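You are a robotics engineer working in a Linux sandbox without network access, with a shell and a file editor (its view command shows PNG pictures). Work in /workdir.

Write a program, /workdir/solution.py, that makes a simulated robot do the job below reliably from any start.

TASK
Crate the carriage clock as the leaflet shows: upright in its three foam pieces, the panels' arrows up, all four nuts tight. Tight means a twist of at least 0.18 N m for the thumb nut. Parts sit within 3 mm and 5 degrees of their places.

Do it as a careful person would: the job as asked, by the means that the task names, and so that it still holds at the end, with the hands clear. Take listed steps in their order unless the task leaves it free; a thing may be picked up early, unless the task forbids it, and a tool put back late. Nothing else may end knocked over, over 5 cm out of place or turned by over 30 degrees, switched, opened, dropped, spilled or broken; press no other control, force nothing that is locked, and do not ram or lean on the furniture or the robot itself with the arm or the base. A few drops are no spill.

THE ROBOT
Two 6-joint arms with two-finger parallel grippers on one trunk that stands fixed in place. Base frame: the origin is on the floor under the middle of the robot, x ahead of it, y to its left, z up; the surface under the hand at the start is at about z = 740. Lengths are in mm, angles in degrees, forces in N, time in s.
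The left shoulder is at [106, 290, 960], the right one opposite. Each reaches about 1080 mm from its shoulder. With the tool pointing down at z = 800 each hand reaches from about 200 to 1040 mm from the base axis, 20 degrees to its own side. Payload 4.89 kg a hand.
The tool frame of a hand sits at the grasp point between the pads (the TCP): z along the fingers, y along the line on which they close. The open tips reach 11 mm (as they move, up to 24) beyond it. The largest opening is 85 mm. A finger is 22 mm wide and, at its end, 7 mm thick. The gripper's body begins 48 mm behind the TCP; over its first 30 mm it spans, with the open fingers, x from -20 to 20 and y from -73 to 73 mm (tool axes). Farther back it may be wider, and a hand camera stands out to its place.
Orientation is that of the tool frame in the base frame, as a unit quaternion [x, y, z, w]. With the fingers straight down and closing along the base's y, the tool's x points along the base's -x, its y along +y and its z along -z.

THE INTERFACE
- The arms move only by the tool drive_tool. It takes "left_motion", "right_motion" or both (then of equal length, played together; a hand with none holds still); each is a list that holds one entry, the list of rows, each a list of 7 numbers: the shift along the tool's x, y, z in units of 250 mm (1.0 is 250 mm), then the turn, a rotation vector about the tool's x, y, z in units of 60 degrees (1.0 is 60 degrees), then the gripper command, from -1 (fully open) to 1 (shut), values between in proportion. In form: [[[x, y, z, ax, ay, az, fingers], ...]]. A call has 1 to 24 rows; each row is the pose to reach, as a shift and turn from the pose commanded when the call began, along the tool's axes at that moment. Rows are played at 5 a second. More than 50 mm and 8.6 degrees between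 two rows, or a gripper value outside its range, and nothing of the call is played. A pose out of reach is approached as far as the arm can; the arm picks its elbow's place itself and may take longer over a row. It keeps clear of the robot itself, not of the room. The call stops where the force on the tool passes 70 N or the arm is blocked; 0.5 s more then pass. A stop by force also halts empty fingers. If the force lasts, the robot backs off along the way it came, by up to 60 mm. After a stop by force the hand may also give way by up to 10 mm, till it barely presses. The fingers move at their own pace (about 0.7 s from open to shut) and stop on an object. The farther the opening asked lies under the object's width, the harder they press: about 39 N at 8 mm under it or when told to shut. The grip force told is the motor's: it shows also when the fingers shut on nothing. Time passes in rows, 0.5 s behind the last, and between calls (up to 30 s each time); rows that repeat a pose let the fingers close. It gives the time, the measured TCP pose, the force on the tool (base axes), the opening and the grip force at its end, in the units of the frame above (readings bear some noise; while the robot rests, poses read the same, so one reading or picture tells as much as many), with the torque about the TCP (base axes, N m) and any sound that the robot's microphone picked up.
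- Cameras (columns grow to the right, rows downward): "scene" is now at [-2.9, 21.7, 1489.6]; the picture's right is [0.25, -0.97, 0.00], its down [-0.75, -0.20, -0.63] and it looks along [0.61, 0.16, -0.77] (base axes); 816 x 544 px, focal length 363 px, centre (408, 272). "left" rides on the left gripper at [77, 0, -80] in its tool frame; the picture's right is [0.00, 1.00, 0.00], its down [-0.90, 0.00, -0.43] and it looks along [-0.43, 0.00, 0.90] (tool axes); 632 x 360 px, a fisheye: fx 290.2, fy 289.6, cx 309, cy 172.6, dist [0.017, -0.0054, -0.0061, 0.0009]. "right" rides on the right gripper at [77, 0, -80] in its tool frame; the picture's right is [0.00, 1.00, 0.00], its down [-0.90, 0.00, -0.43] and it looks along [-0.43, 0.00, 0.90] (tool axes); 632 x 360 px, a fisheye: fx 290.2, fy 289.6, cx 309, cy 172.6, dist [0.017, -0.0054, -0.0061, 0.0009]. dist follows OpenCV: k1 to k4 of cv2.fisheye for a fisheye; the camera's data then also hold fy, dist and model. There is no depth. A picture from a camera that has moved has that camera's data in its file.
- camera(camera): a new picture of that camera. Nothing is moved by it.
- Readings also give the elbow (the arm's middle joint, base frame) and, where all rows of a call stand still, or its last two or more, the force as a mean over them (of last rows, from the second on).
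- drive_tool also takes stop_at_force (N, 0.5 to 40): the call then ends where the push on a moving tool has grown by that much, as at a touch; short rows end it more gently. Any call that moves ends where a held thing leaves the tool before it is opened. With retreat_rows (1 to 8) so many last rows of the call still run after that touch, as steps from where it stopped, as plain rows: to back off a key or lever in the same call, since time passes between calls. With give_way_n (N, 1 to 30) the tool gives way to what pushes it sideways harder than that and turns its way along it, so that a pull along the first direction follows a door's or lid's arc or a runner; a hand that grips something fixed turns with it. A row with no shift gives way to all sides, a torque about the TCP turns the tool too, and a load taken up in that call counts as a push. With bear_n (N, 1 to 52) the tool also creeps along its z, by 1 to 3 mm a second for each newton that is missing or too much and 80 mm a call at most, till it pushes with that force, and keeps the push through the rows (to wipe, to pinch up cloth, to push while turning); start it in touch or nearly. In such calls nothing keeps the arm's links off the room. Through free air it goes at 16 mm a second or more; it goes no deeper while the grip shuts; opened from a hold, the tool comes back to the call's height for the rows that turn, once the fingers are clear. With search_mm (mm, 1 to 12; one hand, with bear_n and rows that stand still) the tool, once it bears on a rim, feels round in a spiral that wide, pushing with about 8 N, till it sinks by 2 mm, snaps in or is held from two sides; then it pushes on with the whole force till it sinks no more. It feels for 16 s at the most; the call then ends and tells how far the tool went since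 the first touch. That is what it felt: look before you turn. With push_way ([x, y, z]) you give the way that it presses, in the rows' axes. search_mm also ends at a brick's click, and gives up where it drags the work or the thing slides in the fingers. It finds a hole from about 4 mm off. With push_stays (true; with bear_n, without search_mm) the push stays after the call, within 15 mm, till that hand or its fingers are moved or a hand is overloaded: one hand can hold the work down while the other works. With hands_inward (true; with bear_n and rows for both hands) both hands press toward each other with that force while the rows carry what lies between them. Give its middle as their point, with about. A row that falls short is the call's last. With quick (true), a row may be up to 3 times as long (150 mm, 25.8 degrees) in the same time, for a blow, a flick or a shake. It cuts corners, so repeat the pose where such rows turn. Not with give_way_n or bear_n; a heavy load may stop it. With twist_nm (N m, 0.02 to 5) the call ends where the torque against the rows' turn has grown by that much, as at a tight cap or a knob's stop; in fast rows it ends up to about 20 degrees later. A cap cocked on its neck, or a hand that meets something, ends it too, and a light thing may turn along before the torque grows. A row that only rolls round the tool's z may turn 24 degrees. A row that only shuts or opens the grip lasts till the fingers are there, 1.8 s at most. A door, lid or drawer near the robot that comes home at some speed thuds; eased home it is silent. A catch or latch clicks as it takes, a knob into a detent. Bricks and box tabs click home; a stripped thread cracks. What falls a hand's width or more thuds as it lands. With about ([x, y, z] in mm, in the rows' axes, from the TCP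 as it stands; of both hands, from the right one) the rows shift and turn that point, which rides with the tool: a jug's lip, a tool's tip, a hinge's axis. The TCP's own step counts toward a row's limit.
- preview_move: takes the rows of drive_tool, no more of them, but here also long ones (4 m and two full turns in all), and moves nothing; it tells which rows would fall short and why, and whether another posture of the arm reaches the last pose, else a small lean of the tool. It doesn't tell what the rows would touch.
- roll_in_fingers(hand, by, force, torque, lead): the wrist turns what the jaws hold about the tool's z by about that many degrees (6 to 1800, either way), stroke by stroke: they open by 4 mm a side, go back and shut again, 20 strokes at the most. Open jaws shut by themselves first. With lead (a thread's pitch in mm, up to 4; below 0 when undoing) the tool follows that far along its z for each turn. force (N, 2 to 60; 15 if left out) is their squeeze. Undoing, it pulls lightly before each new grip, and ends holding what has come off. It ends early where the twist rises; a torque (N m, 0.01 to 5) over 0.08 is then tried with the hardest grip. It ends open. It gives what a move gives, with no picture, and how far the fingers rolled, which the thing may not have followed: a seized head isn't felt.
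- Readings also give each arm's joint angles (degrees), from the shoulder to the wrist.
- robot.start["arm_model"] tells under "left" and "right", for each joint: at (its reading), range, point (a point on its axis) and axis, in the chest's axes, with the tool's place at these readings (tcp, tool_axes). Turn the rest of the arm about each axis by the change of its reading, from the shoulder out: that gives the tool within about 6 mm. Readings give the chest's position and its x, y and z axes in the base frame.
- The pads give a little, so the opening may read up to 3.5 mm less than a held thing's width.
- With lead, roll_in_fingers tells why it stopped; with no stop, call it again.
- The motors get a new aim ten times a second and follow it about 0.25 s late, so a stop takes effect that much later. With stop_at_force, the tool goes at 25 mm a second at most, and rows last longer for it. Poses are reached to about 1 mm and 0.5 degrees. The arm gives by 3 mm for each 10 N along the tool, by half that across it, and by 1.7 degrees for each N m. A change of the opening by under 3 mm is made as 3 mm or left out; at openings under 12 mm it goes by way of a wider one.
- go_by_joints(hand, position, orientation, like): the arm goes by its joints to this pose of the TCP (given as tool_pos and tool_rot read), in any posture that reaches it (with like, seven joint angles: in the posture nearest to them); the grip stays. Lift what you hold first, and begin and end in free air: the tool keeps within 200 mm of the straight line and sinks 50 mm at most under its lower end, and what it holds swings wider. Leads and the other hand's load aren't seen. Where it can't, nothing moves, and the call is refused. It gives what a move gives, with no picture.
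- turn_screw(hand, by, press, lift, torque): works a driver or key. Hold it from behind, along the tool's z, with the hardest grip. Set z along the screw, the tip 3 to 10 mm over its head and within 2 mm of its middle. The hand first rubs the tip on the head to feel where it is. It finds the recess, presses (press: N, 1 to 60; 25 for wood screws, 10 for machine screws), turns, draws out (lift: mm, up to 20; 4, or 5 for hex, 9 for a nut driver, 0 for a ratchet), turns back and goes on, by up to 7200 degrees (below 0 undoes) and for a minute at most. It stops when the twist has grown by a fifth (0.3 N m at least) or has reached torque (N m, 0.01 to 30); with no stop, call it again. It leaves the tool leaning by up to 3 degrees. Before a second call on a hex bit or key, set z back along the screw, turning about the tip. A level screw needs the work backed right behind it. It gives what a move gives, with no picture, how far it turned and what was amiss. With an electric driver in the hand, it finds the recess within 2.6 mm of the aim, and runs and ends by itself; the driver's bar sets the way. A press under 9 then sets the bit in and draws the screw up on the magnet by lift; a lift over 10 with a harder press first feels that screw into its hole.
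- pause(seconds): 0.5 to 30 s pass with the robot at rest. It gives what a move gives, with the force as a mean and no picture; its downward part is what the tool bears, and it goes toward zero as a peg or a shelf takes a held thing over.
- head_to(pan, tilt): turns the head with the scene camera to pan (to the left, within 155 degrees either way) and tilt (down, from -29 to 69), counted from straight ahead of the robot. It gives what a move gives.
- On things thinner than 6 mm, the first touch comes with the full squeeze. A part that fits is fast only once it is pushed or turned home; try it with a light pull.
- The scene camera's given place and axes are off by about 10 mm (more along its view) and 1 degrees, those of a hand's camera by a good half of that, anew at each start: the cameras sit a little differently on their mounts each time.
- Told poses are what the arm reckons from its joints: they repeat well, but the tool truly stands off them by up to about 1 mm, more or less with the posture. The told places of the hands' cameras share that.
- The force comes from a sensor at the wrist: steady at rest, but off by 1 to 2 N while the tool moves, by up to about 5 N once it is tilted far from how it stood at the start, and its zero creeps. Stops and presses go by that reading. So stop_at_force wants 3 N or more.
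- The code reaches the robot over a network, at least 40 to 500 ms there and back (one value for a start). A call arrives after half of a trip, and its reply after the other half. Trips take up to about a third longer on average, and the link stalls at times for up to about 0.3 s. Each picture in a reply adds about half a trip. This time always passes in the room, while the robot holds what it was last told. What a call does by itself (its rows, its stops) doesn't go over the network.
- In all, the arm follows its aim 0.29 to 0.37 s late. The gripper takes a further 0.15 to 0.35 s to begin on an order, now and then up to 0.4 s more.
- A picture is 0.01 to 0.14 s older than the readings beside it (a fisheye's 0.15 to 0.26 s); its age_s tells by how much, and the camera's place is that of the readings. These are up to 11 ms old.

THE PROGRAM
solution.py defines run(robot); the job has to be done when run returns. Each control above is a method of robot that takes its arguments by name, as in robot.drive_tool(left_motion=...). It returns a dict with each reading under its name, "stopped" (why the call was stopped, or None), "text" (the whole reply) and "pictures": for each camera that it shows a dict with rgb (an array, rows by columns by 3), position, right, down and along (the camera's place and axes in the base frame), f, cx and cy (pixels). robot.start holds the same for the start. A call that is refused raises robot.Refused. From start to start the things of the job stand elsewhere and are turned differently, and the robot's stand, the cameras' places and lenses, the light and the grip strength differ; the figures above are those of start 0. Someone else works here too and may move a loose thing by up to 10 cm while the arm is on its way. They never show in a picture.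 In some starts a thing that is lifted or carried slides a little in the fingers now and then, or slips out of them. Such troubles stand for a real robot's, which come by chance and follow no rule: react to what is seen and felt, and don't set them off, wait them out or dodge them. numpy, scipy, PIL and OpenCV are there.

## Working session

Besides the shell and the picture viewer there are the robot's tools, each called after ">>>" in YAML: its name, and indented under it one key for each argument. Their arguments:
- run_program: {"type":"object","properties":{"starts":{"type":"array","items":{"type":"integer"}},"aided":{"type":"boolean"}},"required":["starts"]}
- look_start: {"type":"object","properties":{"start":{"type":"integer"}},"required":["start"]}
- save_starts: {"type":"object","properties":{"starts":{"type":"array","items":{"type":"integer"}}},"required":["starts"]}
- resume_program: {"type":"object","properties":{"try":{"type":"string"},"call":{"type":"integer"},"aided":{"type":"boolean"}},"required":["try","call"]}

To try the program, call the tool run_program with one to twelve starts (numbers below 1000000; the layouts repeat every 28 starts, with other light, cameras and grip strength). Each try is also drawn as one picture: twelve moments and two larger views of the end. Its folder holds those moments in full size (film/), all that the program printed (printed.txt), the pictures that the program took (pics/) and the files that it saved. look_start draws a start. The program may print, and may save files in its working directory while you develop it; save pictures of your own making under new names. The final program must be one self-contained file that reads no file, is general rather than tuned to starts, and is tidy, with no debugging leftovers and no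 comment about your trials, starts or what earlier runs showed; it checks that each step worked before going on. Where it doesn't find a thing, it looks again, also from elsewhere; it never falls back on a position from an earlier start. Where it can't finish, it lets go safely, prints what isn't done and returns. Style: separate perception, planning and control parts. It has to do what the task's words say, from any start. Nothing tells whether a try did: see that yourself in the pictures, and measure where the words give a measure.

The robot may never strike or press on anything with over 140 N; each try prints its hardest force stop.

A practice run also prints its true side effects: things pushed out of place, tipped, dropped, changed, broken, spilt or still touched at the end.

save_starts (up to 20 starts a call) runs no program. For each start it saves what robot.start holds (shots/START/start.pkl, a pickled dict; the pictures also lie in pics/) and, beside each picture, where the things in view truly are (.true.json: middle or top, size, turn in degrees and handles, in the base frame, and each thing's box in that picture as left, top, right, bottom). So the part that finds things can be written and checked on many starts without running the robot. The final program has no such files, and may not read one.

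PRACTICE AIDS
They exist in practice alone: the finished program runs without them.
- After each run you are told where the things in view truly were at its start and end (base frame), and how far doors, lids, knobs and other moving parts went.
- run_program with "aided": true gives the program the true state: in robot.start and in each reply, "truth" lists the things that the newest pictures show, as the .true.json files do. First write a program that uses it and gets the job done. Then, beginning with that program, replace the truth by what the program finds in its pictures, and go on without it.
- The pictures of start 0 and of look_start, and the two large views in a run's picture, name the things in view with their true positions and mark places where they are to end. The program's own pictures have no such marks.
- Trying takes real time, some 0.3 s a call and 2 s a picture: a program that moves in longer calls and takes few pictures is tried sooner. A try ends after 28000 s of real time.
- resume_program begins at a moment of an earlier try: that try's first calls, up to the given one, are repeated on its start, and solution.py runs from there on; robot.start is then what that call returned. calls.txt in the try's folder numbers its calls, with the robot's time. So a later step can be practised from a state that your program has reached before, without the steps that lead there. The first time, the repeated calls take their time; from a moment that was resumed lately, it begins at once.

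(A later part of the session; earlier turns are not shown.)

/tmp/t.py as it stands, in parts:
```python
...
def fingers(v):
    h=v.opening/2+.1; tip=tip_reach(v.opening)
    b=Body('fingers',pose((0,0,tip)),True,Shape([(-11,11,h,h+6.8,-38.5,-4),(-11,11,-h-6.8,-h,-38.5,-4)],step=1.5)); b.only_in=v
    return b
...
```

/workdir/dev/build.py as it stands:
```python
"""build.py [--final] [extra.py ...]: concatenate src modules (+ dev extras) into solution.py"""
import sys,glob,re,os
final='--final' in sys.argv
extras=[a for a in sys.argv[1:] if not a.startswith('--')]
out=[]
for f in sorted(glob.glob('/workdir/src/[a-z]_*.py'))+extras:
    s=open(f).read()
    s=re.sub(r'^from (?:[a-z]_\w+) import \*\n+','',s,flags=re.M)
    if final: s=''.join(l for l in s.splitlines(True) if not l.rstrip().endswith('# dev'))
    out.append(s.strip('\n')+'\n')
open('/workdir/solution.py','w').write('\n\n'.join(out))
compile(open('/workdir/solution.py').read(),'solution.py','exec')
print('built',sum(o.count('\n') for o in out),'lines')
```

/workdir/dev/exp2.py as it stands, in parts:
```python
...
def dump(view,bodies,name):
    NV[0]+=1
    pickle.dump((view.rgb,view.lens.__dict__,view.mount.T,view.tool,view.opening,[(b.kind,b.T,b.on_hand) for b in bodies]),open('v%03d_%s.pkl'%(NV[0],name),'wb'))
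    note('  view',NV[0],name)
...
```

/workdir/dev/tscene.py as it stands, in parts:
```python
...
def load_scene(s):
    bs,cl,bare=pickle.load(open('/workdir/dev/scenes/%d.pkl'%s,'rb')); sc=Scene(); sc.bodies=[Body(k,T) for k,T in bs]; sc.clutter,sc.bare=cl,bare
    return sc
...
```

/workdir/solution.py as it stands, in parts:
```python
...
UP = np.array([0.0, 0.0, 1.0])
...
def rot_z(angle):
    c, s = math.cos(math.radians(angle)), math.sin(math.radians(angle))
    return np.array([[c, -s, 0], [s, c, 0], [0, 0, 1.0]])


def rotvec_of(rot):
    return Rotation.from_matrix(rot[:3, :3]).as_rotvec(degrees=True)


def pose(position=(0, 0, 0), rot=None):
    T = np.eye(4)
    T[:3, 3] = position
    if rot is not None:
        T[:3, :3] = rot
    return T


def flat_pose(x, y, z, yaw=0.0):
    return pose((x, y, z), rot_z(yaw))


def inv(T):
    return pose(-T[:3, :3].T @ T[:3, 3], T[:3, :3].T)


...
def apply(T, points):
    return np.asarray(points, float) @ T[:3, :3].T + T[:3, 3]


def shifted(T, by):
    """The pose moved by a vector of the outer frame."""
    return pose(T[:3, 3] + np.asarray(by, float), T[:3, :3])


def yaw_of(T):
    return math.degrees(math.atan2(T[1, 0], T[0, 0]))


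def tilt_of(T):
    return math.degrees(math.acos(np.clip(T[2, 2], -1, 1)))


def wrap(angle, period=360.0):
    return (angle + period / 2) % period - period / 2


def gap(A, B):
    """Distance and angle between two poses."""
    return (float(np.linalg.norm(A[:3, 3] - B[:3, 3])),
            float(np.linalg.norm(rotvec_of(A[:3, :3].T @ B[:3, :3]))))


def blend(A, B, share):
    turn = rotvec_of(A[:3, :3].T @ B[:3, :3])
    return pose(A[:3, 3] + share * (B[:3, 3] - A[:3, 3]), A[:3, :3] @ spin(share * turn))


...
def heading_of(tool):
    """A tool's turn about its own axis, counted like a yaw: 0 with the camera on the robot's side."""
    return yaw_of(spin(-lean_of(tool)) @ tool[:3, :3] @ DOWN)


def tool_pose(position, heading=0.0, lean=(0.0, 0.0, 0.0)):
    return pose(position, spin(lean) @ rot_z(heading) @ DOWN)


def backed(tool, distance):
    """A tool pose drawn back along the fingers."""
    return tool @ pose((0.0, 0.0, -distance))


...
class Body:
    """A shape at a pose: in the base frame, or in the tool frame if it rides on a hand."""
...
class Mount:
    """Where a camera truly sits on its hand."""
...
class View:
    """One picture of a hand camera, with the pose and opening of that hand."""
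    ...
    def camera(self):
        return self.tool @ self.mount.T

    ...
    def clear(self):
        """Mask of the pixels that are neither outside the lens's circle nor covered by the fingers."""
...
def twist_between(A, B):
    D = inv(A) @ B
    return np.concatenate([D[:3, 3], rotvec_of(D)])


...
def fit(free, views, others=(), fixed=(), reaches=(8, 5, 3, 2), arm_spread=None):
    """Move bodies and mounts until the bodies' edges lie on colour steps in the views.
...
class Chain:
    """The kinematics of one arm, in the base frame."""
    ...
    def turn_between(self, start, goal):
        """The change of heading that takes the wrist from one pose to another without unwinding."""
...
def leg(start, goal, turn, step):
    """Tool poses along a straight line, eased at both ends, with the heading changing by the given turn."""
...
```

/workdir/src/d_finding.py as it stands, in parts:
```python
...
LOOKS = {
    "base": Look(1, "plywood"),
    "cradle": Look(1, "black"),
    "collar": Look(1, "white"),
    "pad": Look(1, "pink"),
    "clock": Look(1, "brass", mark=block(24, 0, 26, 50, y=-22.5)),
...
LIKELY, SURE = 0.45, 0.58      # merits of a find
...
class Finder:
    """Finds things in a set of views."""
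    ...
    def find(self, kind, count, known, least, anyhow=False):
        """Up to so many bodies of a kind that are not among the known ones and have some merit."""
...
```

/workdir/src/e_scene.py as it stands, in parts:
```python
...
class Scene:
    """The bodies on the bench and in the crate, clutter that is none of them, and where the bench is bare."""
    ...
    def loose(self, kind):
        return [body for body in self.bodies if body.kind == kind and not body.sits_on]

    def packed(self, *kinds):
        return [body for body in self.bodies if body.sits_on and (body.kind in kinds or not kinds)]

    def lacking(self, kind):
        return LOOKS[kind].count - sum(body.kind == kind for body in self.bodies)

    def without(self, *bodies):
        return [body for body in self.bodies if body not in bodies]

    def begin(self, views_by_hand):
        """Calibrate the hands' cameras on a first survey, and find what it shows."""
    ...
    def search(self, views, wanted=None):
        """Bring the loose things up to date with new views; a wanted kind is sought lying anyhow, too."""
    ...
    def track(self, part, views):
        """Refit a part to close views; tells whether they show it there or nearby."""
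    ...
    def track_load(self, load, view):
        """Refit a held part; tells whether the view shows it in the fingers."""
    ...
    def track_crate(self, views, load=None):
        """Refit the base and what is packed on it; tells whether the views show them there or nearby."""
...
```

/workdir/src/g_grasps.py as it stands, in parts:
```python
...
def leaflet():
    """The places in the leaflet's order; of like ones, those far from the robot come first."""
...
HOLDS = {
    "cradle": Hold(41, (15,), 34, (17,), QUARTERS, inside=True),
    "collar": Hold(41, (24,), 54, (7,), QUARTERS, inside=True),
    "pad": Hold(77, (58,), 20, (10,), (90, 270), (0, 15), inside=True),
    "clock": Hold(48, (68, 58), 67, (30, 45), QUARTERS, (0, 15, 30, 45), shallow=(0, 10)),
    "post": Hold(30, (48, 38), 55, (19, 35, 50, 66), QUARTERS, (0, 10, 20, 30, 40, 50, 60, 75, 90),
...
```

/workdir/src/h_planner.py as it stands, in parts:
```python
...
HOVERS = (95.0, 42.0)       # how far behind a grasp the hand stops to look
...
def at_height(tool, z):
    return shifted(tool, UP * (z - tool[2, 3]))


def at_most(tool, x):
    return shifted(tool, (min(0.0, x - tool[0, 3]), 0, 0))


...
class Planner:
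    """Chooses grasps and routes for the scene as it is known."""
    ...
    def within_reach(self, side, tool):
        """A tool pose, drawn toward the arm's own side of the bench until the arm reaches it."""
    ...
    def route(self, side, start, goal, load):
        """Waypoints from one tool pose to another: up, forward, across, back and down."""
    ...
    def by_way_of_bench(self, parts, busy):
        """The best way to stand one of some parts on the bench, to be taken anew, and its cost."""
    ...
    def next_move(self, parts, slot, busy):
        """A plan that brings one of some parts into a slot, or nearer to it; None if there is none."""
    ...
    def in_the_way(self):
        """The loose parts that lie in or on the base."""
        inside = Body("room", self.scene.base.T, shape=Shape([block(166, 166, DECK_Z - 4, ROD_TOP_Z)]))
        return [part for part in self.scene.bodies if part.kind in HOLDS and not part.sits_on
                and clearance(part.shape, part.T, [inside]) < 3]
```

```bash
cd /workdir; dev/py - <<'E'
from tscene import *
for s in (0,2,9,22,23,27):
    sc=load_scene(s); c=sc.clutter; b=sc.base.T[:3,3]; c=c[(abs(c[:,1]-b[1]+50)<200)&(c[:,0]>b[0]+90)]
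    n=cKDTree(c).query_ball_point(c,15,return_length=True); c=c[n>25]; t=c[np.argsort(-c[:,2])[:30]]
    print(s,b,t.mean(0)-b)
E
cat > src/i_control.py <<'E'
from h_planner import *


# ======================================================================
# Control: the arms
# ======================================================================

ROWS_PER_CALL = 20


class Link:
    """The robot's calls, and its newest readings."""

    def __init__(self, robot):
        self.robot = robot
        self.readings = dict(robot.start)

    def call(self, name, **arguments):
        reply = getattr(self.robot, name)(**arguments)
        self.readings.update(reply)
        return reply

    def drive(self, paths, **options):
        """Play a list of tool poses for one arm or each of both; tells why it stopped early, if it did."""
        count = max(map(len, paths.values()))
        for part in np.array_split(np.arange(count), -(-count // ROWS_PER_CALL)):
            motions = {f"{arm.side}_motion": [arm.rows([path[min(k, len(path) - 1)] for k in part])]
                       for arm, path in paths.items()}
            stopped = self.call("drive_tool", **motions, **options)["stopped"]
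            if stopped:
                return stopped
        return None


class Arm:
    """One arm with its gripper and camera."""

    def __init__(self, link, side):
        self.link, self.side = link, side
        start = link.readings
        self.chain = Chain(start["arm_model"][side], pose(start["chest position"], np.transpose(start["chest axes"])))
        self.mount = Mount()
        self.grip = -1.0
        self.load = None

    def reading(self, name):
        return self.link.readings[f"{self.side}_{name}"]

    @property
    def tool(self):
        return pose(self.reading("tool_pos"), Rotation.from_quat(self.reading("tool_rot")).as_matrix())

    @property
    def opening(self):
        return float(self.reading("grip_width"))

    def rows(self, path):
        """Rows for drive_tool; a step that is too long for one row is cut short, and made up by the next."""
        rows, last = [], self.tool
        for goal in path:
            distance, angle = gap(last, goal)
            last = blend(last, goal, 1 / max(1.0, distance / 49.5, angle / 8.5))
            step = inv(self.tool) @ last
            rows.append([*map(float, step[:3, 3] / 250), *map(float, rotvec_of(step) / 60), self.grip])
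        return rows

    def legs(self, waypoints, step=44.0):
        return [leg(start, goal, self.chain.turn_between(start, goal), step)
                for start, goal in zip([self.tool, *waypoints], waypoints)]

    def move(self, *waypoints, step=44.0, **options):
        """Move along straight legs, as many of them in a call as fit."""
        legs = self.legs(waypoints, step)
        while legs:
            path = legs.pop(0)
            while legs and len(path) + len(legs[0]) <= ROWS_PER_CALL:
                path += legs.pop(0)
            stopped = self.link.drive({self: path}, **options)
            if stopped:
                return stopped
        return None

    def touch(self, *stretches, force=4.0):
        """Move along stretches (goal, mm a row) until the last goal or a touch."""
        path = [self.tool]
        for goal, step in stretches:
            start, (distance, angle) = path[-1], gap(path[-1], goal)
            count = max(1, math.ceil(distance / step), math.ceil(angle / 6))
            path += [blend(start, goal, k / count) for k in range(1, count + 1)]
        return self.link.drive({self: path[1:]}, stop_at_force=force)

    def rise(self, height, step=20.0):
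        return self.move(shifted(self.tool, UP * height), step=step)

    def feel_in(self, width, force=8.0):
        """Bear down on a rim and feel round for the hole; tells how far the tool sank."""
        start = self.tool
        way = [float(value) for value in -start[2, :3]]
        self.link.drive({self: [start] * 2}, bear_n=force, search_mm=width, push_way=way)
        return start[2, 3] - self.tool[2, 3]

    def ask_opening(self, opening):
        """Set the opening that the fingers take with the next move."""
        self.grip = float(np.clip(1 - 2 * opening / 85.0, -1, 1))

    def set_opening(self, opening):
        self.ask_opening(opening)
        if self.link.drive({self: [self.tool] * 2}):
            self.link.drive({self: [self.tool] * 2})

    def roll(self, angle, pitch, torque):
        reply = self.link.call("roll_in_fingers", hand=self.side, by=angle, lead=pitch, torque=torque)
        self.ask_opening(self.opening)
        return reply

    def look(self):
        picture = self.link.call("camera", camera=self.side)["pictures"][self.side]
        return View(picture, self.mount, self.tool, self.opening)
E
cat > src/j_job.py <<'E'
from i_control import *


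# ======================================================================
# Control: the job
# ======================================================================

PARKED = {"left": tool_pose((400, 700, 1080)), "right": tool_pose((400, -700, 1080))}
SURVEY_ROWS = ((400, 5), (510, 20), (640, 15), (780, 0))     # x and lean of the tool
SURVEY_Z, SURVEY_APART = 1060.0, 560.0
THREAD_PITCH, NUT_TORQUE = 1.0, 0.3


class Setback(Exception):
    """A step that did not work; with a place, things there have to be looked for anew."""

    def __init__(self, reason, place=None):
        super().__init__(reason)
        self.place = place


class Unfinished(Exception):
    """A step that did not work in several attempts."""


class Job:
    """Packs the crate, one hand at a time."""

    def __init__(self, robot):
        self.link = Link(robot)
        self.arms = {side: Arm(self.link, side) for side in PARKED}
        self.scene = Scene()
        self.planner = Planner(self.scene, {side: arm.chain for side, arm in self.arms.items()})
        self.to_do = leaflet()
        self.arm = None         # the one at work
        self.surveys = 0

    def run(self):
        self.scene.begin(self.survey())
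        self.search_bench("base")
        self.search_bench("post", rounds=1)
        while self.to_do:
            self.pack(self.to_do[0])
            self.to_do.pop(0)

    def finish(self):
        """Let go of what is held, and take the hands clear."""
        if self.arm and self.arm.load:
            self.put_back()
        self.park()

    # ---------------------------------------------------------------- moving about

    def park(self):
        if self.arm:
            arm, self.arm = self.arm, None
            arm.move(*self.planner.route(arm.side, arm.tool, PARKED[arm.side], None))

    def work_with(self, side):
        """Bring one arm to work with the other out of its way, and let it see for itself where the crate is."""
        if self.arm is not self.arms[side]:
            self.park()
            self.arm = self.arms[side]
            self.travel(self.planner.within_reach(side, tool_pose(self.scene.base.T[:3, 3] + (-40, 0, 230))))
            self.see_crate()

    def travel(self, goal):
        arm = self.arm
        for _ in range(3):
            stopped = arm.move(*self.planner.route(arm.side, arm.tool, goal, arm.load))
            if not stopped:
                return
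            if arm.load:
                self.see_load()
            if "held thing" not in stopped:
                break
        raise Setback(f"the way was blocked ({stopped})", arm.tool[:3, 3])

    # ---------------------------------------------------------------- looking

    def survey(self):
        """Both hands take pictures all over the bench, each time from other places."""
        self.park()
        shift, heading = ((0, 0), (-100, 50), (50, -50))[self.surveys % 3]
        self.surveys += 1
        views = {arm: [] for arm in self.arms.values()}
        for column, y in enumerate((600, 390, 180)):
            for x, lean in SURVEY_ROWS[::-1 if column % 2 else 1]:
                paths = {}
                for arm, offset, sign in zip(views, (0, -SURVEY_APART), (1, -1)):
                    tool = tool_pose((x, y + offset + shift, SURVEY_Z), sign * heading, (0, lean, 0))
                    paths[arm] = arm.legs([self.planner.within_reach(arm.side, tool)])[0]
                self.link.drive(paths)
                for arm in views:
                    views[arm].append(arm.look())
        self.link.drive({arm: arm.legs([PARKED[arm.side]])[0] for arm in views})
        return list(views.values())

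    def search_bench(self, kind, rounds=3):
        """Survey the bench anew while things of a kind are missing."""
        for _ in range(rounds):
            if self.scene.lacking(kind):
                self.scene.search(sum(self.survey(), []), kind if kind != "base" else None)
        if not self.scene.base:
            raise Unfinished("the crate's base was not found")

    def look_around(self, place):
        """Pictures of a place from several sides."""
        views = []
        for heading, back, z in ((0, -50, 1010), (-80, 50, 1000), (-40, 90, 1020), (0, 40, 970), (40, 90, 1020), (80, 50, 1000)):
            tool = at_height(tool_pose(place, heading) @ pose((back, 0, 0)), z + 70 * bool(self.arm.load))
            self.travel(self.planner.within_reach(self.arm.side, at_most(tool, self.planner.front)))
            views.append(self.arm.look())
        return views

    def see_crate(self, view=None):
        """Find out where the crate stands; tells whether one view was enough."""
        if self.scene.track_crate([view or self.arm.look()], self.arm.load):
            return True
        views = self.look_around(self.scene.base.T[:3, 3])
        if not self.scene.track_crate(views, self.arm.load) and not self.scene.find_crate(views):
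            raise Setback("the crate is not where it was")
        return False

    def see_load(self):
        """Find out how the held part lies in the fingers."""
        arm, hold = self.arm, HOLDS[self.arm.load.kind]
        view = arm.look()
        seen = self.scene.track_load(arm.load, view)
        if not (seen if hold.inside else abs(arm.opening - hold.width) < 4):
            kind, arm.load = arm.load.kind, None
            arm.set_opening(hold.openings[0])
            raise Setback(f"the {kind} left the fingers", arm.tool[:3, 3])
        return view

    # ---------------------------------------------------------------- handling

    def fetch(self, plan):
        """Go to a part, look at it closely, and lift it."""
        self.work_with(plan.side)
        arm, part, hold = self.arm, plan.part, HOLDS[plan.part.kind]
        arm.ask_opening(plan.opening_in)
        self.travel(backed(plan.pick, HOVERS[0]))
        views = []
        for hover in HOVERS:
            planned = plan.pick
            if views and arm.touch((backed(planned, hover), 40)):
                self.draw_back(f"something lies over the {part.kind}", part)
            views.append(arm.look())
            if not self.scene.track(part, views):
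                self.draw_back(f"the {part.kind} is not where it was", part)
            if max(gap(planned, plan.pick)) > 6:
                self.draw_back(f"the {part.kind} lies otherwise than planned", None)
        arm.touch((backed(plan.pick, 30), 6), (backed(plan.pick, 12), 20), (plan.pick, 3))
        short = (inv(plan.pick) @ arm.tool)[:3, 3]
        note("  short", short)  # dev
        if np.linalg.norm(short) > 4:
            self.draw_back(f"the fingers did not get to the {part.kind}", part)
        arm.set_opening(hold.width if hold.inside else 0)
        if abs(arm.opening - hold.width) > 4:
            arm.set_opening(plan.opening_in)
            self.draw_back(f"the fingers did not close on the {part.kind}", part)
        self.scene.bodies.remove(part)
        self.taken_from = arm.tool
        arm.load = Body(part.kind, inv(plan.grasp.T @ pose(short * (1, 0, 1))), True)
        arm.touch((shifted(arm.tool, UP * 32), 8), force=25)
        self.see_load()

    def draw_back(self, reason, part):
        """Take the open hand away from a part, which is then looked for anew."""
        distance = HOVERS[0] - np.linalg.norm(self.arm.tool[:3, 3] - part.centre) if part else 0
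        self.arm.move(backed(self.arm.tool, np.clip(distance + 30, 5, 60)), step=15)
        raise Setback(reason, part and part.centre)

    def let_go(self, opening):
        """Open the hand and lift it off; gives the part as a body of the scene."""
        arm = self.arm
        part = Body(arm.load.kind, arm.tool @ arm.load.T)
        arm.set_opening(opening)
        arm.load = None
        self.scene.bodies.append(part)
        arm.move(shifted(arm.tool, UP * 25), shifted(arm.tool, UP * 60), step=15)
        return part

    def stand_on_bench(self, plan):
        arm = self.arm
        self.travel(shifted(plan.goal @ inv(arm.load.T), UP * 25))
        self.see_load()
        goal = plan.goal @ inv(arm.load.T)
        arm.touch((shifted(goal, UP * 10), 5), (shifted(goal, -UP * 6), 1.5), force=3)
        note("  stands", (arm.tool - goal)[:3, 3])  # dev
        part = self.let_go(plan.opening_out)
        part.T = plan.goal

    def put_back(self):
        """Return the held part to where it was taken."""
        arm = self.arm
        arm.move(*self.planner.route(arm.side, arm.tool, shifted(self.taken_from, UP * 35), arm.load))
        arm.touch((self.taken_from, 3))
        return self.let_go(HOLDS[arm.load.kind].openings[-1])

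    def aim(self, plan):
        """The tool's pose when the held part is in its slot."""
        slot = plan.slot
        return self.scene.base.T @ shifted(slot.T, (*slot.bias, 0)) @ self.scene.room_for(slot) @ plan.goal @ inv(self.arm.load.T)

    def line_up(self, plan):
        """Bring the held part just over its slot, by pictures that show both."""
        arm, entry = self.arm, plan.slot.entry
        for height, then in ((22, 12), (12, 6), (6, 6)):
            view = self.see_load()
            if plan.slot.kind != "top" and not self.see_crate(view):
                self.travel(shifted(self.aim(plan), UP * (entry + 22)))
                continue
            goal = shifted(self.aim(plan), UP * (entry + then))
            off = np.linalg.norm((goal - arm.tool)[:2, 3]) + gap(goal, arm.tool)[1]
            note("  off", off)  # dev
            if height < 22 and off < 0.8:
                return
            arm.move(shifted(goal, UP * 8), goal, step=10)

    def slide_in(self, plan):
        """Lower the held part into its slot, feeling for the way where it sticks; tells whether it got in."""
        arm, slot, goal = self.arm, plan.slot, self.aim(plan)
        soft = HOLDS[slot.kind].inside
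        enough = 10.0 if slot.kind == "nut" else 4.0
        for attempt in range(4):
            height = arm.tool[2, 3] - goal[2, 3]
            levels = [(slot.entry + 3, 4), (slot.entry - 6, 2), (11, 40), (-1 if soft else -2.5, 2)]
            arm.touch(*[(shifted(goal, UP * z), step) for z, step in levels if z < min(height, slot.entry + 4)],
                      force=4 + 2 * min(attempt, 1))
            height = arm.tool[2, 3] - goal[2, 3]
            note("  height", height)  # dev
            if height < enough or soft:
                return height < enough
            if arm.feel_in(2 + attempt) < 2 and attempt:
                return False
            goal = at_height(arm.tool, goal[2, 3])
            if arm.tool[2, 3] - goal[2, 3] < enough:
                return True
        return False

    def insert(self, plan):
        arm, slot = self.arm, plan.slot
        self.travel(shifted(self.aim(plan), UP * (slot.entry + 22)))
        for _ in range(3):
            self.line_up(plan)
            if self.slide_in(plan):
                return
            self.see_load()
            arm.touch((at_height(arm.tool, self.aim(plan)[2, 3] + slot.entry + 22), 40), force=25)
        raise Setback(f"the {slot.kind} did not go in")

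    def run_down(self, slot):
        """Turn a nut that sits on its rod until it is tight."""
        arm = self.arm
        for _ in range(5):
            reply = arm.roll(1080, THREAD_PITCH, NUT_TORQUE)
            note(reply["text"][-700:])  # dev
            if reply["stopped"]:
                return

    def check(self, part, slot):
        """Look whether a part that was let go sits in its slot."""
        scene = self.scene
        part.T, part.sits_on = slot.T, scene.base
        view = self.arm.look()
        scene.track_crate([view])
        seen = scene.track(part, [view])
        off = twist_between(slot.T, part.T)
        note("  result", slot.kind, off)  # dev
        if seen and np.linalg.norm(off[:3]) < 3 and np.linalg.norm(off[3:]) < 4:
            part.T = slot.T @ flat_pose(*off[:2], 0, off[5])
            scene.track_crate([view])
            off = twist_between(slot.T, part.T)
            note("  seated", slot.kind, off)  # dev
            if slot.kind not in ("cradle", "collar") or np.abs(off[:2]).max() + abs(off[5]) < 1.5:
                return
        part.T, part.sits_on = part.world, None
        raise Setback(f"the {slot.kind} does not sit right", None if seen else part.centre)

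    def pack(self, slot):
        """Fill one slot, with as many attempts as are sensible."""
        scene = self.scene
        for _ in range(10):
            try:
                if not scene.loose(slot.kind):
                    self.search_bench(slot.kind, rounds=1)
                side = self.arm and self.arm.side
                intruders = [part for part in self.planner.in_the_way() if part.kind != slot.kind]
                plan = intruders and self.planner.by_way_of_bench(intruders, side)[1]
                plan = plan or self.planner.next_move(scene.loose(slot.kind), slot, side)
                if not plan:
                    raise Setback(f"no way was found to take the {slot.kind}")
                self.fetch(plan)
                if not plan.slot:
                    self.stand_on_bench(plan)
                    continue
                self.insert(plan)
                if slot.kind == "nut":
                    self.run_down(slot)
                return self.check(self.let_go(plan.opening_out), slot)
            except Setback as setback:
                print(f"{slot.kind}: {setback}")
                self.recover(setback, slot.kind)
        raise Unfinished(f"the {slot.kind} could not be put in")

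    def recover(self, setback, kind):
        if self.arm and self.arm.load:
            self.put_back()
        if self.arm and setback.place is not None:
            try:
                self.scene.search(self.look_around(setback.place), kind)
            except Setback as another:
                print(another)


def run(robot):
    job = Job(robot)
    try:
        job.run()
    except (Unfinished, robot.Refused) as trouble:
        print(f"Stopped: {trouble}.")
    job.finish()
    print("Not done: " + ", ".join(slot.kind for slot in job.to_do) if job.to_do else "The clock is crated.")
E
python - <<'E'
p='/workdir/src/e_scene.py'; s=open(p).read()
s+='''
    def find_crate(self, views):
        """Look for a crate that has been moved far; tells whether it was found."""
        base = self.base
        for found in Finder(views).find("base", 1, self.without(base, *self.packed()), LIKELY - 0.1):
            off = yaw_of(base.T) - yaw_of(found.T)
            base.T = found.T @ pose(rot=rot_z(off - wrap(off, 90)))
            return True
        return False

    def room_for(self, slot):
        """Where in its slot's frame a part fits best: a panel has to meet the grooves of its two posts."""
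        posts = self.packed("post")
        if slot.kind != "panel" or len(posts) < 4:
            return pose()
        tops = np.array([apply(inv(slot.T) @ post.T, (0, 0, 55)) for post in posts])
        left, right = sorted(tops[np.argsort(np.abs(tops[:, 1]))[:2]], key=lambda top: top[0])
        return flat_pose(*(left + right)[:2] / 2, 0, math.degrees(math.atan2(*(right - left)[1::-1])))
'''
open(p,'w').write(s)
E
cat > dev/trace.py <<'E'
import pickle, time, traceback
np.set_printoptions(suppress=True,precision=2,linewidth=170)
LOG=open('log.txt','w'); T0=time.time(); JOB=[None]; NC=[0]; NV=[0]; PENDING=[]
def note(*a): print(*[round(float(x),2) if isinstance(x,(float,np.floating)) else x for x in a],file=LOG,flush=True)
def snapshot(job):
    s=job.scene
    return dict(bodies=[(b.kind,b.T,bool(b.sits_on)) for b in s.bodies],clutter=s.clutter,bare=s.bare,mounts={h:(a.mount.T,a.mount.tint) for h,a in job.arms.items()},
        grips={h:a.grip for h,a in job.arms.items()},arm=job.arm and job.arm.side,to_do=len(job.to_do),surveys=job.surveys,call=NC[0],start=job.start0)
def flush_views():
    job=JOB[0]
    for name,pic,v,load in PENDING:
        pickle.dump(dict(pic=pic,tool=v.tool,w=v.opening,mount=(v.mount.T,v.mount.tint),bodies=[(b.kind,b.world,False) for b in job.scene.bodies]+([(load.kind,load.T,True)] if load else [])),open(name,'wb'))
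    PENDING.clear()
_call=Link.call
def call(self,name,**kw):
    flush_views()
    r=_call(self,name,**kw); NC[0]+=1
    if name!='camera':
        h='left' if 'left_motion' in kw or kw.get('hand')=='left' else 'right'
        note('   #%d'%NC[0],name[:5],h[0],{k:v for k,v in kw.items() if 'motion' not in k and k not in('hand','push_way')} or '',len(kw.get(h+'_motion',[[]])[0]),'t',r['t'],r[h+'_tool_pos'],'F',r[h+'_force'],'M',r[h+'_ft_torque'],'w',r[h+'_grip_width'],r[h+'_finger_force'],(r['stopped'] or '')[:110], {k:v for k,v in r.items() if not k.startswith(('left','right','chest','head')) and k not in('t','text','stopped','pictures','truth')} or '')
    self.last=r
    return r
Link.call=call
_look=Arm.look
def look(self):
    v=_look(self); NV[0]+=1; note('  view',NV[0],self.side[0])
    PENDING.append(('v%03d.pkl'%NV[0],self.link.last['pictures'][self.side],v,self.load)); return v
Arm.look=look
def wrap_method(cls,name,before=None,after=None):
    f=getattr(cls,name)
    def g(self,*a,**k):
        if before: before(self,*a,**k)
        try: r=f(self,*a,**k)
        except Setback as e:
            if name in('fetch','insert','check','stand_on_bench'): note('SETBACK',name,e)
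            raise
        if after: after(self,r,*a,**k)
        return r
    setattr(cls,name,g)
def on_pack(job,slot):
    n=19-len(job.to_do); note('=====',n,slot.kind,'call',NC[0],'t',job.link.readings['t'],'real %.0f'%(time.time()-T0)); pickle.dump(snapshot(job),open('state_%02d.pkl'%n,'wb'))
def on_fetch(job,p):
    note('== plan',p.part.kind,p.side,'slot' if p.slot else 'bench %s'%p.goal[:3,3],np.int_(p.part.centre),'tilt %.0f'%tilt_of(p.part.world),'lean',p.grasp.lean,'heading %.0f'%heading_of(p.pick),'open',p.opening_in,p.opening_out,'cost',getattr(job.planner,'cost',0))
def on_found(sc,r,*a,**k):
    note('FOUND lacking',{k:sc.lacking(k) for k in LOOKS if sc.lacking(k)},'low',[(b.kind,round(b.worth,2),tuple(np.int_(b.centre).tolist())) for b in sc.bodies if getattr(b,'worth',1)<SURE and not b.sits_on])
wrap_method(Job,'pack',on_pack); wrap_method(Job,'fetch',on_fetch)
for n in ('insert','check','stand_on_bench'): wrap_method(Job,n)
wrap_method(Scene,'begin',None,on_found); wrap_method(Scene,'search',None,on_found)
_init=Job.__init__
def init(self,robot):
    JOB[0]=self
    if RESUME:
        st=pickle.load(open(RESUME,'rb')); 
        for k in ('arm_model','chest position','chest axes'): robot.start.setdefault(k,st['start'][k])
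    _init(self,robot); self.start0={k:v for k,v in robot.start.items() if k in('arm_model','chest position','chest axes')}
    if RESUME:
        s=self.scene; s.bodies=[Body(k,T) for k,T,_ in st['bodies']]; s.clutter,s.bare=st['clutter'],st['bare']
        for b,(_,_,on) in zip(s.bodies,st['bodies']): b.sits_on=s.base if on else None
        for h,a in self.arms.items(): a.mount.T,a.mount.tint=st['mounts'][h]; a.grip=st['grips'][h]
        self.arm=self.arms.get(st['arm']); self.to_do=self.to_do[-st['to_do']:]; self.surveys=st['surveys']; NC[0]=st['call']
        s.begin=lambda views:None; survey=self.survey
        def skip(): self.survey=survey
        self.survey=skip
Job.__init__=init
_pack=Job.pack
def pack(self,slot):
    if 19-len(self.to_do)>=STOP: raise Unfinished('dev stop')
    return _pack(self,slot)
Job.pack=pack
_run=run
def run(robot):
    try: _run(robot)
    except Exception:
        note(traceback.format_exc()); print(traceback.format_exc()[-600:])
    flush_views(); note('END t',JOB[0].link.readings['t'],'real %.0f'%(time.time()-T0)); pickle.dump(snapshot(JOB[0]),open('state_end.pkl','wb'))
E
cat > dev/mk <<'E'
#!/bin/bash
# mk [STOP] [RESUME state file] [extra.py]: traced dev build
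cd /workdir; echo "STOP=${1:-99}; RESUME='${2}'" > /tmp/cfg.py; dev/py dev/build.py /tmp/cfg.py dev/trace.py $3
E
chmod +x dev/mk; dev/mk 3; dev/py -m pyflakes solution.py 2>&1 | head
```

```text
0 [575.72 219.15 740.16] [ 214.28 -165.48  195.38]
2 [574.05  44.75 740.05] [226.75 -44.16 210.06]
9 [574.02  94.53 740.3 ] [208.49 -87.65 177.27]
22 [528.99  59.38 740.08] [ 230.94 -114.78  225.04]
23 [524.65 143.8  739.79] [ 234.28 -189.92  223.32]
27 [524.2  194.43 740.16] [222.25 -84.04 202.29]
built 2237 lines
python3.13: No module named pyflakes
```

>>> run_program:
  starts: [1,6,9,12,14,23]

```text
start 1: the program ran to its end; ended at 173 s after 82 calls; force stops 1, the hardest at 70 N; side effects: none; picture: runs/012_start1/film.png
truly, at the start (base frame, mm): crate base middle [575.0, 95.0, 826.0], turned -90.0 degrees; foam cradle middle [467.0, 321.0, 757.0], turned -6.0 degrees; foam collar middle [722.0, 471.0, 767.0], turned -30.0 degrees; foam pad middle [481.0, 488.0, 750.0], turned -106.0 degrees; carriage clock middle [621.0, 296.0, 778.0], turned -7.0 degrees; corner post middle [438.0, -110.0, 803.0], turned -83.0 degrees; side panel middle [425.0, -299.0, 800.0], turned -89.0 degrees; corner post middle [447.0, -177.0, 803.0], turned 7.0 degrees; side panel middle [465.0, -298.0, 800.0], turned -89.0 degrees; corner post middle [526.0, -147.0, 803.0], turned -9.0 degrees; side panel middle [505.0, -297.0, 800.0], turned -89.0 degrees; corner post middle [510.0, -30.0, 776.0], turned 1.0 degrees; side panel middle [545.0, -296.0, 800.0], turned -89.0 degrees; crate top middle [696.0, -283.0, 750.0], turned -86.0 degrees; clamp bar middle [580.0, -90.0, 746.0], turned -90.0 degrees; clamp bar middle [638.0, -90.0, 746.0], turned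 -90.0 degrees
truly, at the end (base frame, mm): crate base middle [553.0, 69.0, 832.0], turned 127.0 degrees; foam cradle middle [559.0, 139.0, 839.0], turned 8.0 degrees; foam collar middle [722.0, 471.0, 767.0], turned -30.0 degrees; foam pad middle [481.0, 488.0, 750.0], turned -106.0 degrees; carriage clock middle [621.0, 296.0, 778.0], turned -7.0 degrees; corner post middle [380.0, -139.0, 803.0], turned -74.0 degrees; side panel middle [425.0, -299.0, 800.0], turned -89.0 degrees; corner post middle [406.0, -202.0, 803.0], turned 16.0 degrees; side panel middle [465.0, -298.0, 800.0], turned -89.0 degrees; corner post middle [561.0, -147.0, 766.0], turned 0.0 degrees; side panel middle [505.0, -297.0, 800.0], turned -89.0 degrees; corner post middle [410.0, 41.0, 795.0], turned -90.0 degrees; side panel middle [545.0, -296.0, 800.0], turned -89.0 degrees; crate top middle [696.0, -283.0, 750.0], turned -86.0 degrees; clamp bar middle [580.0, -90.0, 746.0], turned -90.0 degrees; clamp bar middle [638.0, -90.0, 746.0], turned -90.0 degrees
cradle: the cradle left the fingers
cradle: no way was found to take the cradle
cradle: no way was found to take the cradle
cradle: no way was found to take the cradle
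cradle: no way was found to take the cradle
cradle: no way was found to take the cradle
cradle: no way was found to take the cradle
cradle: no way was found to take the cradle
cradle: no way was found to take the cradle
Stopped: the cradle could not be put in.
Not done: cradle, clock, collar, post, post, post, post, panel, panel, panel, panel, pad, top, bar, bar, nut, nut, nut, nut

start 6: the program ran to its end; ended at 598 s after 252 calls; force stops 0; side effects: none; picture: runs/012_start6/film.png
truly, at the start (base frame, mm): crate base middle [725.0, 45.0, 826.0], turned -90.0 degrees; foam cradle middle [722.0, 225.0, 757.0], turned -91.0 degrees; foam collar middle [913.0, 362.0, 767.0], turned 85.0 degrees; foam pad middle [631.0, 384.0, 750.0], turned -90.0 degrees; carriage clock middle [760.0, 479.0, 778.0], turned 18.0 degrees; corner post middle [588.0, 127.0, 795.0], turned -11.0 degrees; side panel middle [591.0, -392.0, 800.0], turned -78.0 degrees; corner post middle [580.0, 57.0, 795.0], turned -166.0 degrees; side panel middle [630.0, -383.0, 800.0], turned -78.0 degrees; corner post middle [652.0, -189.0, 803.0], turned 98.0 degrees; side panel middle [669.0, -375.0, 800.0], turned -78.0 degrees; corner post middle [692.0, -69.0, 777.0], turned -90.0 degrees; side panel middle [708.0, -367.0, 800.0], turned -78.0 degrees; crate top middle [855.0, -332.0, 750.0], turned -94.0 degrees; clamp bar middle [730.0, -140.0, 746.0], turned -90.0 degrees; clamp bar middle [788.0, -140.0, 746.0], turned -90.0 degrees
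truly, at the end (base frame, mm): crate base middle [725.0, 45.0, 826.0], turned -90.0 degrees; foam cradle middle [725.0, 42.0, 783.0], turned -90.0 degrees; foam collar middle [716.0, 45.0, 827.0], turned 1.0 degrees; foam pad middle [631.0, 384.0, 750.0], turned -90.0 degrees; carriage clock middle [716.0, 46.0, 838.0], turned -89.0 degrees; corner post middle [588.0, 127.0, 795.0], turned -11.0 degrees; side panel middle [591.0, -392.0, 800.0], turned -78.0 degrees; corner post middle [580.0, 57.0, 795.0], turned -166.0 degrees; side panel middle [630.0, -383.0, 800.0], turned -78.0 degrees; corner post middle [652.0, -189.0, 803.0], turned 98.0 degrees; side panel middle [669.0, -375.0, 800.0], turned -78.0 degrees; corner post middle [560.0, 539.0, 795.0], turned 180.0 degrees; side panel middle [708.0, -367.0, 800.0], turned -78.0 degrees; crate top middle [855.0, -332.0, 750.0], turned -94.0 degrees; clamp bar middle [730.0, -140.0, 746.0], turned -90.0 degrees; clamp bar middle [788.0, -140.0, 746.0], turned -90.0 degrees
clock: the clock does not sit right
clock: the clock is not where it was
clock: the clock is not where it was
clock: the clock is not where it was
clock: the clock is not where it was
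clock: the clock is not where it was
clock: the clock does not sit right
collar: the collar left the fingers
collar: no way was found to take the collar
collar: no way was found to take the collar
collar: no way was found to take the collar
collar: no way was found to take the collar
collar: no way was found to take the collar
collar: no way was found to take the collar
collar: no way was found to take the collar
collar: no way was found to take the collar
collar: no way was found to take the collar
Stopped: the collar could not be put in.
Not done: collar, post, post, post, post, panel, panel, panel, panel, pad, top, bar, bar, nut, nut, nut, nut

start 9: the program ran to its end; ended at 451 s after 223 calls; force stops 0; side effects: none; picture: runs/012_start9/film.png
truly, at the start (base frame, mm): crate base middle [575.0, 95.0, 826.0], turned -90.0 degrees; foam cradle middle [499.0, 301.0, 757.0], turned -168.0 degrees; foam collar middle [772.0, 497.0, 767.0], turned 70.0 degrees; foam pad middle [495.0, 519.0, 750.0], turned 176.0 degrees; carriage clock middle [633.0, 288.0, 778.0], turned 122.0 degrees; corner post middle [639.0, -220.0, 795.0], turned -9.0 degrees; side panel middle [450.0, -319.0, 800.0], turned -85.0 degrees; corner post middle [404.0, -51.0, 795.0], turned 153.0 degrees; side panel middle [489.0, -316.0, 800.0], turned -85.0 degrees; corner post middle [503.0, -121.0, 803.0], turned -50.0 degrees; side panel middle [529.0, -313.0, 800.0], turned -85.0 degrees; corner post middle [500.0, -29.0, 795.0], turned 106.0 degrees; side panel middle [569.0, -310.0, 800.0], turned -85.0 degrees; crate top middle [761.0, -280.0, 750.0], turned -3.0 degrees; clamp bar middle [591.0, -93.0, 746.0], turned -88.0 degrees; clamp bar middle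 [638.0, -90.0, 746.0], turned -90.0 degrees
truly, at the end (base frame, mm): crate base middle [575.0, 95.0, 826.0], turned -90.0 degrees; foam cradle middle [571.0, 93.0, 783.0], turned 178.0 degrees; foam collar middle [772.0, 497.0, 767.0], turned 70.0 degrees; foam pad middle [495.0, 519.0, 750.0], turned 176.0 degrees; carriage clock middle [570.0, 91.0, 816.0], turned -92.0 degrees; corner post middle [639.0, -220.0, 795.0], turned -9.0 degrees; side panel middle [450.0, -319.0, 800.0], turned -85.0 degrees; corner post middle [404.0, -51.0, 795.0], turned 153.0 degrees; side panel middle [489.0, -316.0, 800.0], turned -85.0 degrees; corner post middle [503.0, -121.0, 803.0], turned -50.0 degrees; side panel middle [529.0, -313.0, 800.0], turned -85.0 degrees; corner post middle [500.0, -29.0, 795.0], turned 106.0 degrees; side panel middle [569.0, -310.0, 800.0], turned -85.0 degrees; crate top middle [761.0, -280.0, 750.0], turned -3.0 degrees; clamp bar middle [591.0, -93.0, 746.0], turned -88.0 degrees; clamp bar middle [638.0, -90.0, 746.0], turned -90.0 degrees
clock: the clock does not sit right
clock: the clock is not where it was
clock: the clock is not where it was
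clock: the clock is not where it was
clock: the clock is not where it was
clock: the clock is not where it was
clock: the clock is not where it was
clock: the clock is not where it was
clock: the clock is not where it was
clock: the clock is not where it was
Stopped: the clock could not be put in.
Not done: clock, collar, post, post, post, post, panel, panel, panel, panel, pad, top, bar, bar, nut, nut, nut, nut

start 12: the program ran to its end; ended at 217 s after 99 calls; force stops 0; side effects: none; picture: runs/012_start12/film.png
truly, at the start (base frame, mm): crate base middle [625.0, 45.0, 826.0], turned -90.0 degrees; foam cradle middle [550.0, 251.0, 757.0], turned -93.0 degrees; foam collar middle [775.0, 464.0, 767.0], turned -5.0 degrees; foam pad middle [552.0, 413.0, 750.0], turned -98.0 degrees; carriage clock middle [668.0, 267.0, 778.0], turned 160.0 degrees; corner post middle [471.0, -136.0, 803.0], turned -86.0 degrees; side panel middle [496.0, -352.0, 800.0], turned -88.0 degrees; corner post middle [476.0, -203.0, 803.0], turned 4.0 degrees; side panel middle [536.0, -350.0, 800.0], turned -88.0 degrees; corner post middle [544.0, -199.0, 803.0], turned 94.0 degrees; side panel middle [576.0, -349.0, 800.0], turned -88.0 degrees; corner post middle [535.0, -75.0, 795.0], turned -72.0 degrees; side panel middle [616.0, -348.0, 800.0], turned -88.0 degrees; crate top middle [743.0, -315.0, 750.0], turned -90.0 degrees; clamp bar middle [612.0, -151.0, 746.0], turned -90.0 degrees; clamp bar middle [688.0, -140.0, 746.0], turned -90.0 degrees
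truly, at the end (base frame, mm): crate base middle [625.0, 45.0, 826.0], turned -90.0 degrees; foam cradle middle [618.0, 45.0, 783.0], turned -88.0 degrees; foam collar middle [775.0, 464.0, 767.0], turned -5.0 degrees; foam pad middle [552.0, 413.0, 750.0], turned -98.0 degrees; carriage clock middle [628.0, 45.0, 818.0], turned -88.0 degrees; corner post middle [471.0, -136.0, 803.0], turned -86.0 degrees; side panel middle [496.0, -352.0, 800.0], turned -88.0 degrees; corner post middle [476.0, -203.0, 803.0], turned 4.0 degrees; side panel middle [536.0, -350.0, 800.0], turned -88.0 degrees; corner post middle [544.0, -199.0, 803.0], turned 94.0 degrees; side panel middle [576.0, -349.0, 800.0], turned -88.0 degrees; corner post middle [535.0, -75.0, 795.0], turned -72.0 degrees; side panel middle [616.0, -348.0, 800.0], turned -88.0 degrees; crate top middle [743.0, -315.0, 750.0], turned -90.0 degrees; clamp bar middle [612.0, -151.0, 746.0], turned -90.0 degrees; clamp bar middle [688.0, -140.0, 746.0], turned -90.0 degrees
clock: the clock does not sit right
clock: no way was found to take the clock
clock: no way was found to take the clock
clock: no way was found to take the clock
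clock: no way was found to take the clock
clock: no way was found to take the clock
clock: no way was found to take the clock
clock: no way was found to take the clock
clock: no way was found to take the clock
clock: no way was found to take the clock
Stopped: the clock could not be put in.
Not done: clock, collar, post, post, post, post, panel, panel, panel, panel, pad, top, bar, bar, nut, nut, nut, nut

start 14: the program ran to its end; ended at 461 s after 193 calls; force stops 0; side effects: none; picture: runs/012_start14/film.png
truly, at the start (base frame, mm): crate base middle [725.0, 95.0, 826.0], turned -90.0 degrees; foam cradle middle [640.0, 300.0, 757.0], turned -90.0 degrees; foam collar middle [792.0, 466.0, 767.0], turned -6.0 degrees; foam pad middle [630.0, 481.0, 750.0], turned -85.0 degrees; carriage clock middle [913.0, 432.0, 778.0], turned -1.0 degrees; corner post middle [555.0, -59.0, 795.0], turned -176.0 degrees; side panel middle [592.0, -311.0, 800.0], turned -98.0 degrees; corner post middle [785.0, -284.0, 795.0], turned -86.0 degrees; side panel middle [628.0, -322.0, 800.0], turned -98.0 degrees; corner post middle [667.0, -226.0, 769.0], turned 82.0 degrees; side panel middle [671.0, -323.0, 800.0], turned -98.0 degrees; corner post middle [610.0, 18.0, 763.0], turned -12.0 degrees; side panel middle [711.0, -327.0, 800.0], turned -98.0 degrees; crate top middle [915.0, -239.0, 750.0], turned -172.0 degrees; clamp bar middle [733.0, -95.0, 746.0], turned -85.0 degrees; clamp bar middle [788.0, -90.0, 746.0], turned -90.0 degrees
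truly, at the end (base frame, mm): crate base middle [725.0, 95.0, 826.0], turned -90.0 degrees; foam cradle middle [725.0, 95.0, 783.0], turned -90.0 degrees; foam collar middle [725.0, 96.0, 827.0], turned -90.0 degrees; foam pad middle [630.0, 481.0, 750.0], turned -85.0 degrees; carriage clock middle [724.0, 96.0, 816.0], turned -90.0 degrees; corner post middle [555.0, -59.0, 795.0], turned -176.0 degrees; side panel middle [592.0, -311.0, 800.0], turned -98.0 degrees; corner post middle [785.0, -284.0, 795.0], turned -86.0 degrees; side panel middle [628.0, -322.0, 800.0], turned -98.0 degrees; corner post middle [667.0, -226.0, 769.0], turned 82.0 degrees; side panel middle [671.0, -323.0, 800.0], turned -98.0 degrees; corner post middle [558.0, 631.0, 757.0], turned -94.0 degrees; side panel middle [711.0, -327.0, 800.0], turned -98.0 degrees; crate top middle [915.0, -239.0, 750.0], turned -172.0 degrees; clamp bar middle [733.0, -95.0, 746.0], turned -85.0 degrees; clamp bar middle [788.0, -90.0, 746.0], turned -90.0 degrees
cradle: the cradle left the fingers
clock: the clock is not where it was
Stopped: dev stop.
Not done: post, post, post, post, panel, panel, panel, panel, pad, top, bar, bar, nut, nut, nut, nut

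start 23: the program ran to its end; ended at 539 s after 241 calls; force stops 0; side effects: none; picture: runs/012_start23/film.png
truly, at the start (base frame, mm): crate base middle [525.0, 145.0, 826.0], turned -90.0 degrees; foam cradle middle [495.0, 341.0, 757.0], turned -83.0 degrees; foam collar middle [654.0, 543.0, 767.0], turned -29.0 degrees; foam pad middle [436.0, 497.0, 750.0], turned -173.0 degrees; carriage clock middle [650.0, 406.0, 778.0], turned 98.0 degrees; corner post middle [394.0, 78.0, 755.0], turned 177.0 degrees; side panel middle [435.0, -258.0, 800.0], turned -92.0 degrees; corner post middle [363.0, -154.0, 795.0], turned 176.0 degrees; side panel middle [475.0, -260.0, 800.0], turned -92.0 degrees; corner post middle [542.0, -151.0, 760.0], turned 88.0 degrees; side panel middle [515.0, -261.0, 800.0], turned -92.0 degrees; corner post middle [442.0, -43.0, 803.0], turned -8.0 degrees; side panel middle [559.0, -267.0, 800.0], turned -92.0 degrees; crate top middle [713.0, -201.0, 750.0], turned 83.0 degrees; clamp bar middle [537.0, -49.0, 746.0], turned -89.0 degrees; clamp bar middle [588.0, -40.0, 746.0], turned -90.0 degrees
truly, at the end (base frame, mm): crate base middle [525.0, 145.0, 826.0], turned -90.0 degrees; foam cradle middle [525.0, 140.0, 783.0], turned -91.0 degrees; foam collar middle [654.0, 543.0, 767.0], turned -29.0 degrees; foam pad middle [436.0, 497.0, 750.0], turned -173.0 degrees; carriage clock middle [524.0, 347.0, 775.0], turned 34.0 degrees; corner post middle [394.0, 78.0, 755.0], turned 177.0 degrees; side panel middle [435.0, -258.0, 800.0], turned -92.0 degrees; corner post middle [363.0, -154.0, 795.0], turned 176.0 degrees; side panel middle [475.0, -260.0, 800.0], turned -92.0 degrees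; corner post middle [542.0, -151.0, 760.0], turned 88.0 degrees; side panel middle [515.0, -261.0, 800.0], turned -92.0 degrees; corner post middle [442.0, -43.0, 803.0], turned -8.0 degrees; side panel middle [559.0, -267.0, 800.0], turned -92.0 degrees; crate top middle [713.0, -201.0, 750.0], turned 83.0 degrees; clamp bar middle [537.0, -49.0, 746.0], turned -89.0 degrees; clamp bar middle [588.0, -40.0, 746.0], turned -90.0 degrees
clock: the clock does not sit right
clock: the clock does not sit right
clock: the clock is not where it was
clock: the clock is not where it was
clock: no way was found to take the clock
clock: no way was found to take the clock
clock: no way was found to take the clock
Stopped: the clock could not be put in.
Not done: clock, collar, post, post, post, post, panel, panel, panel, panel, pad, top, bar, bar, nut, nut, nut, nut
```

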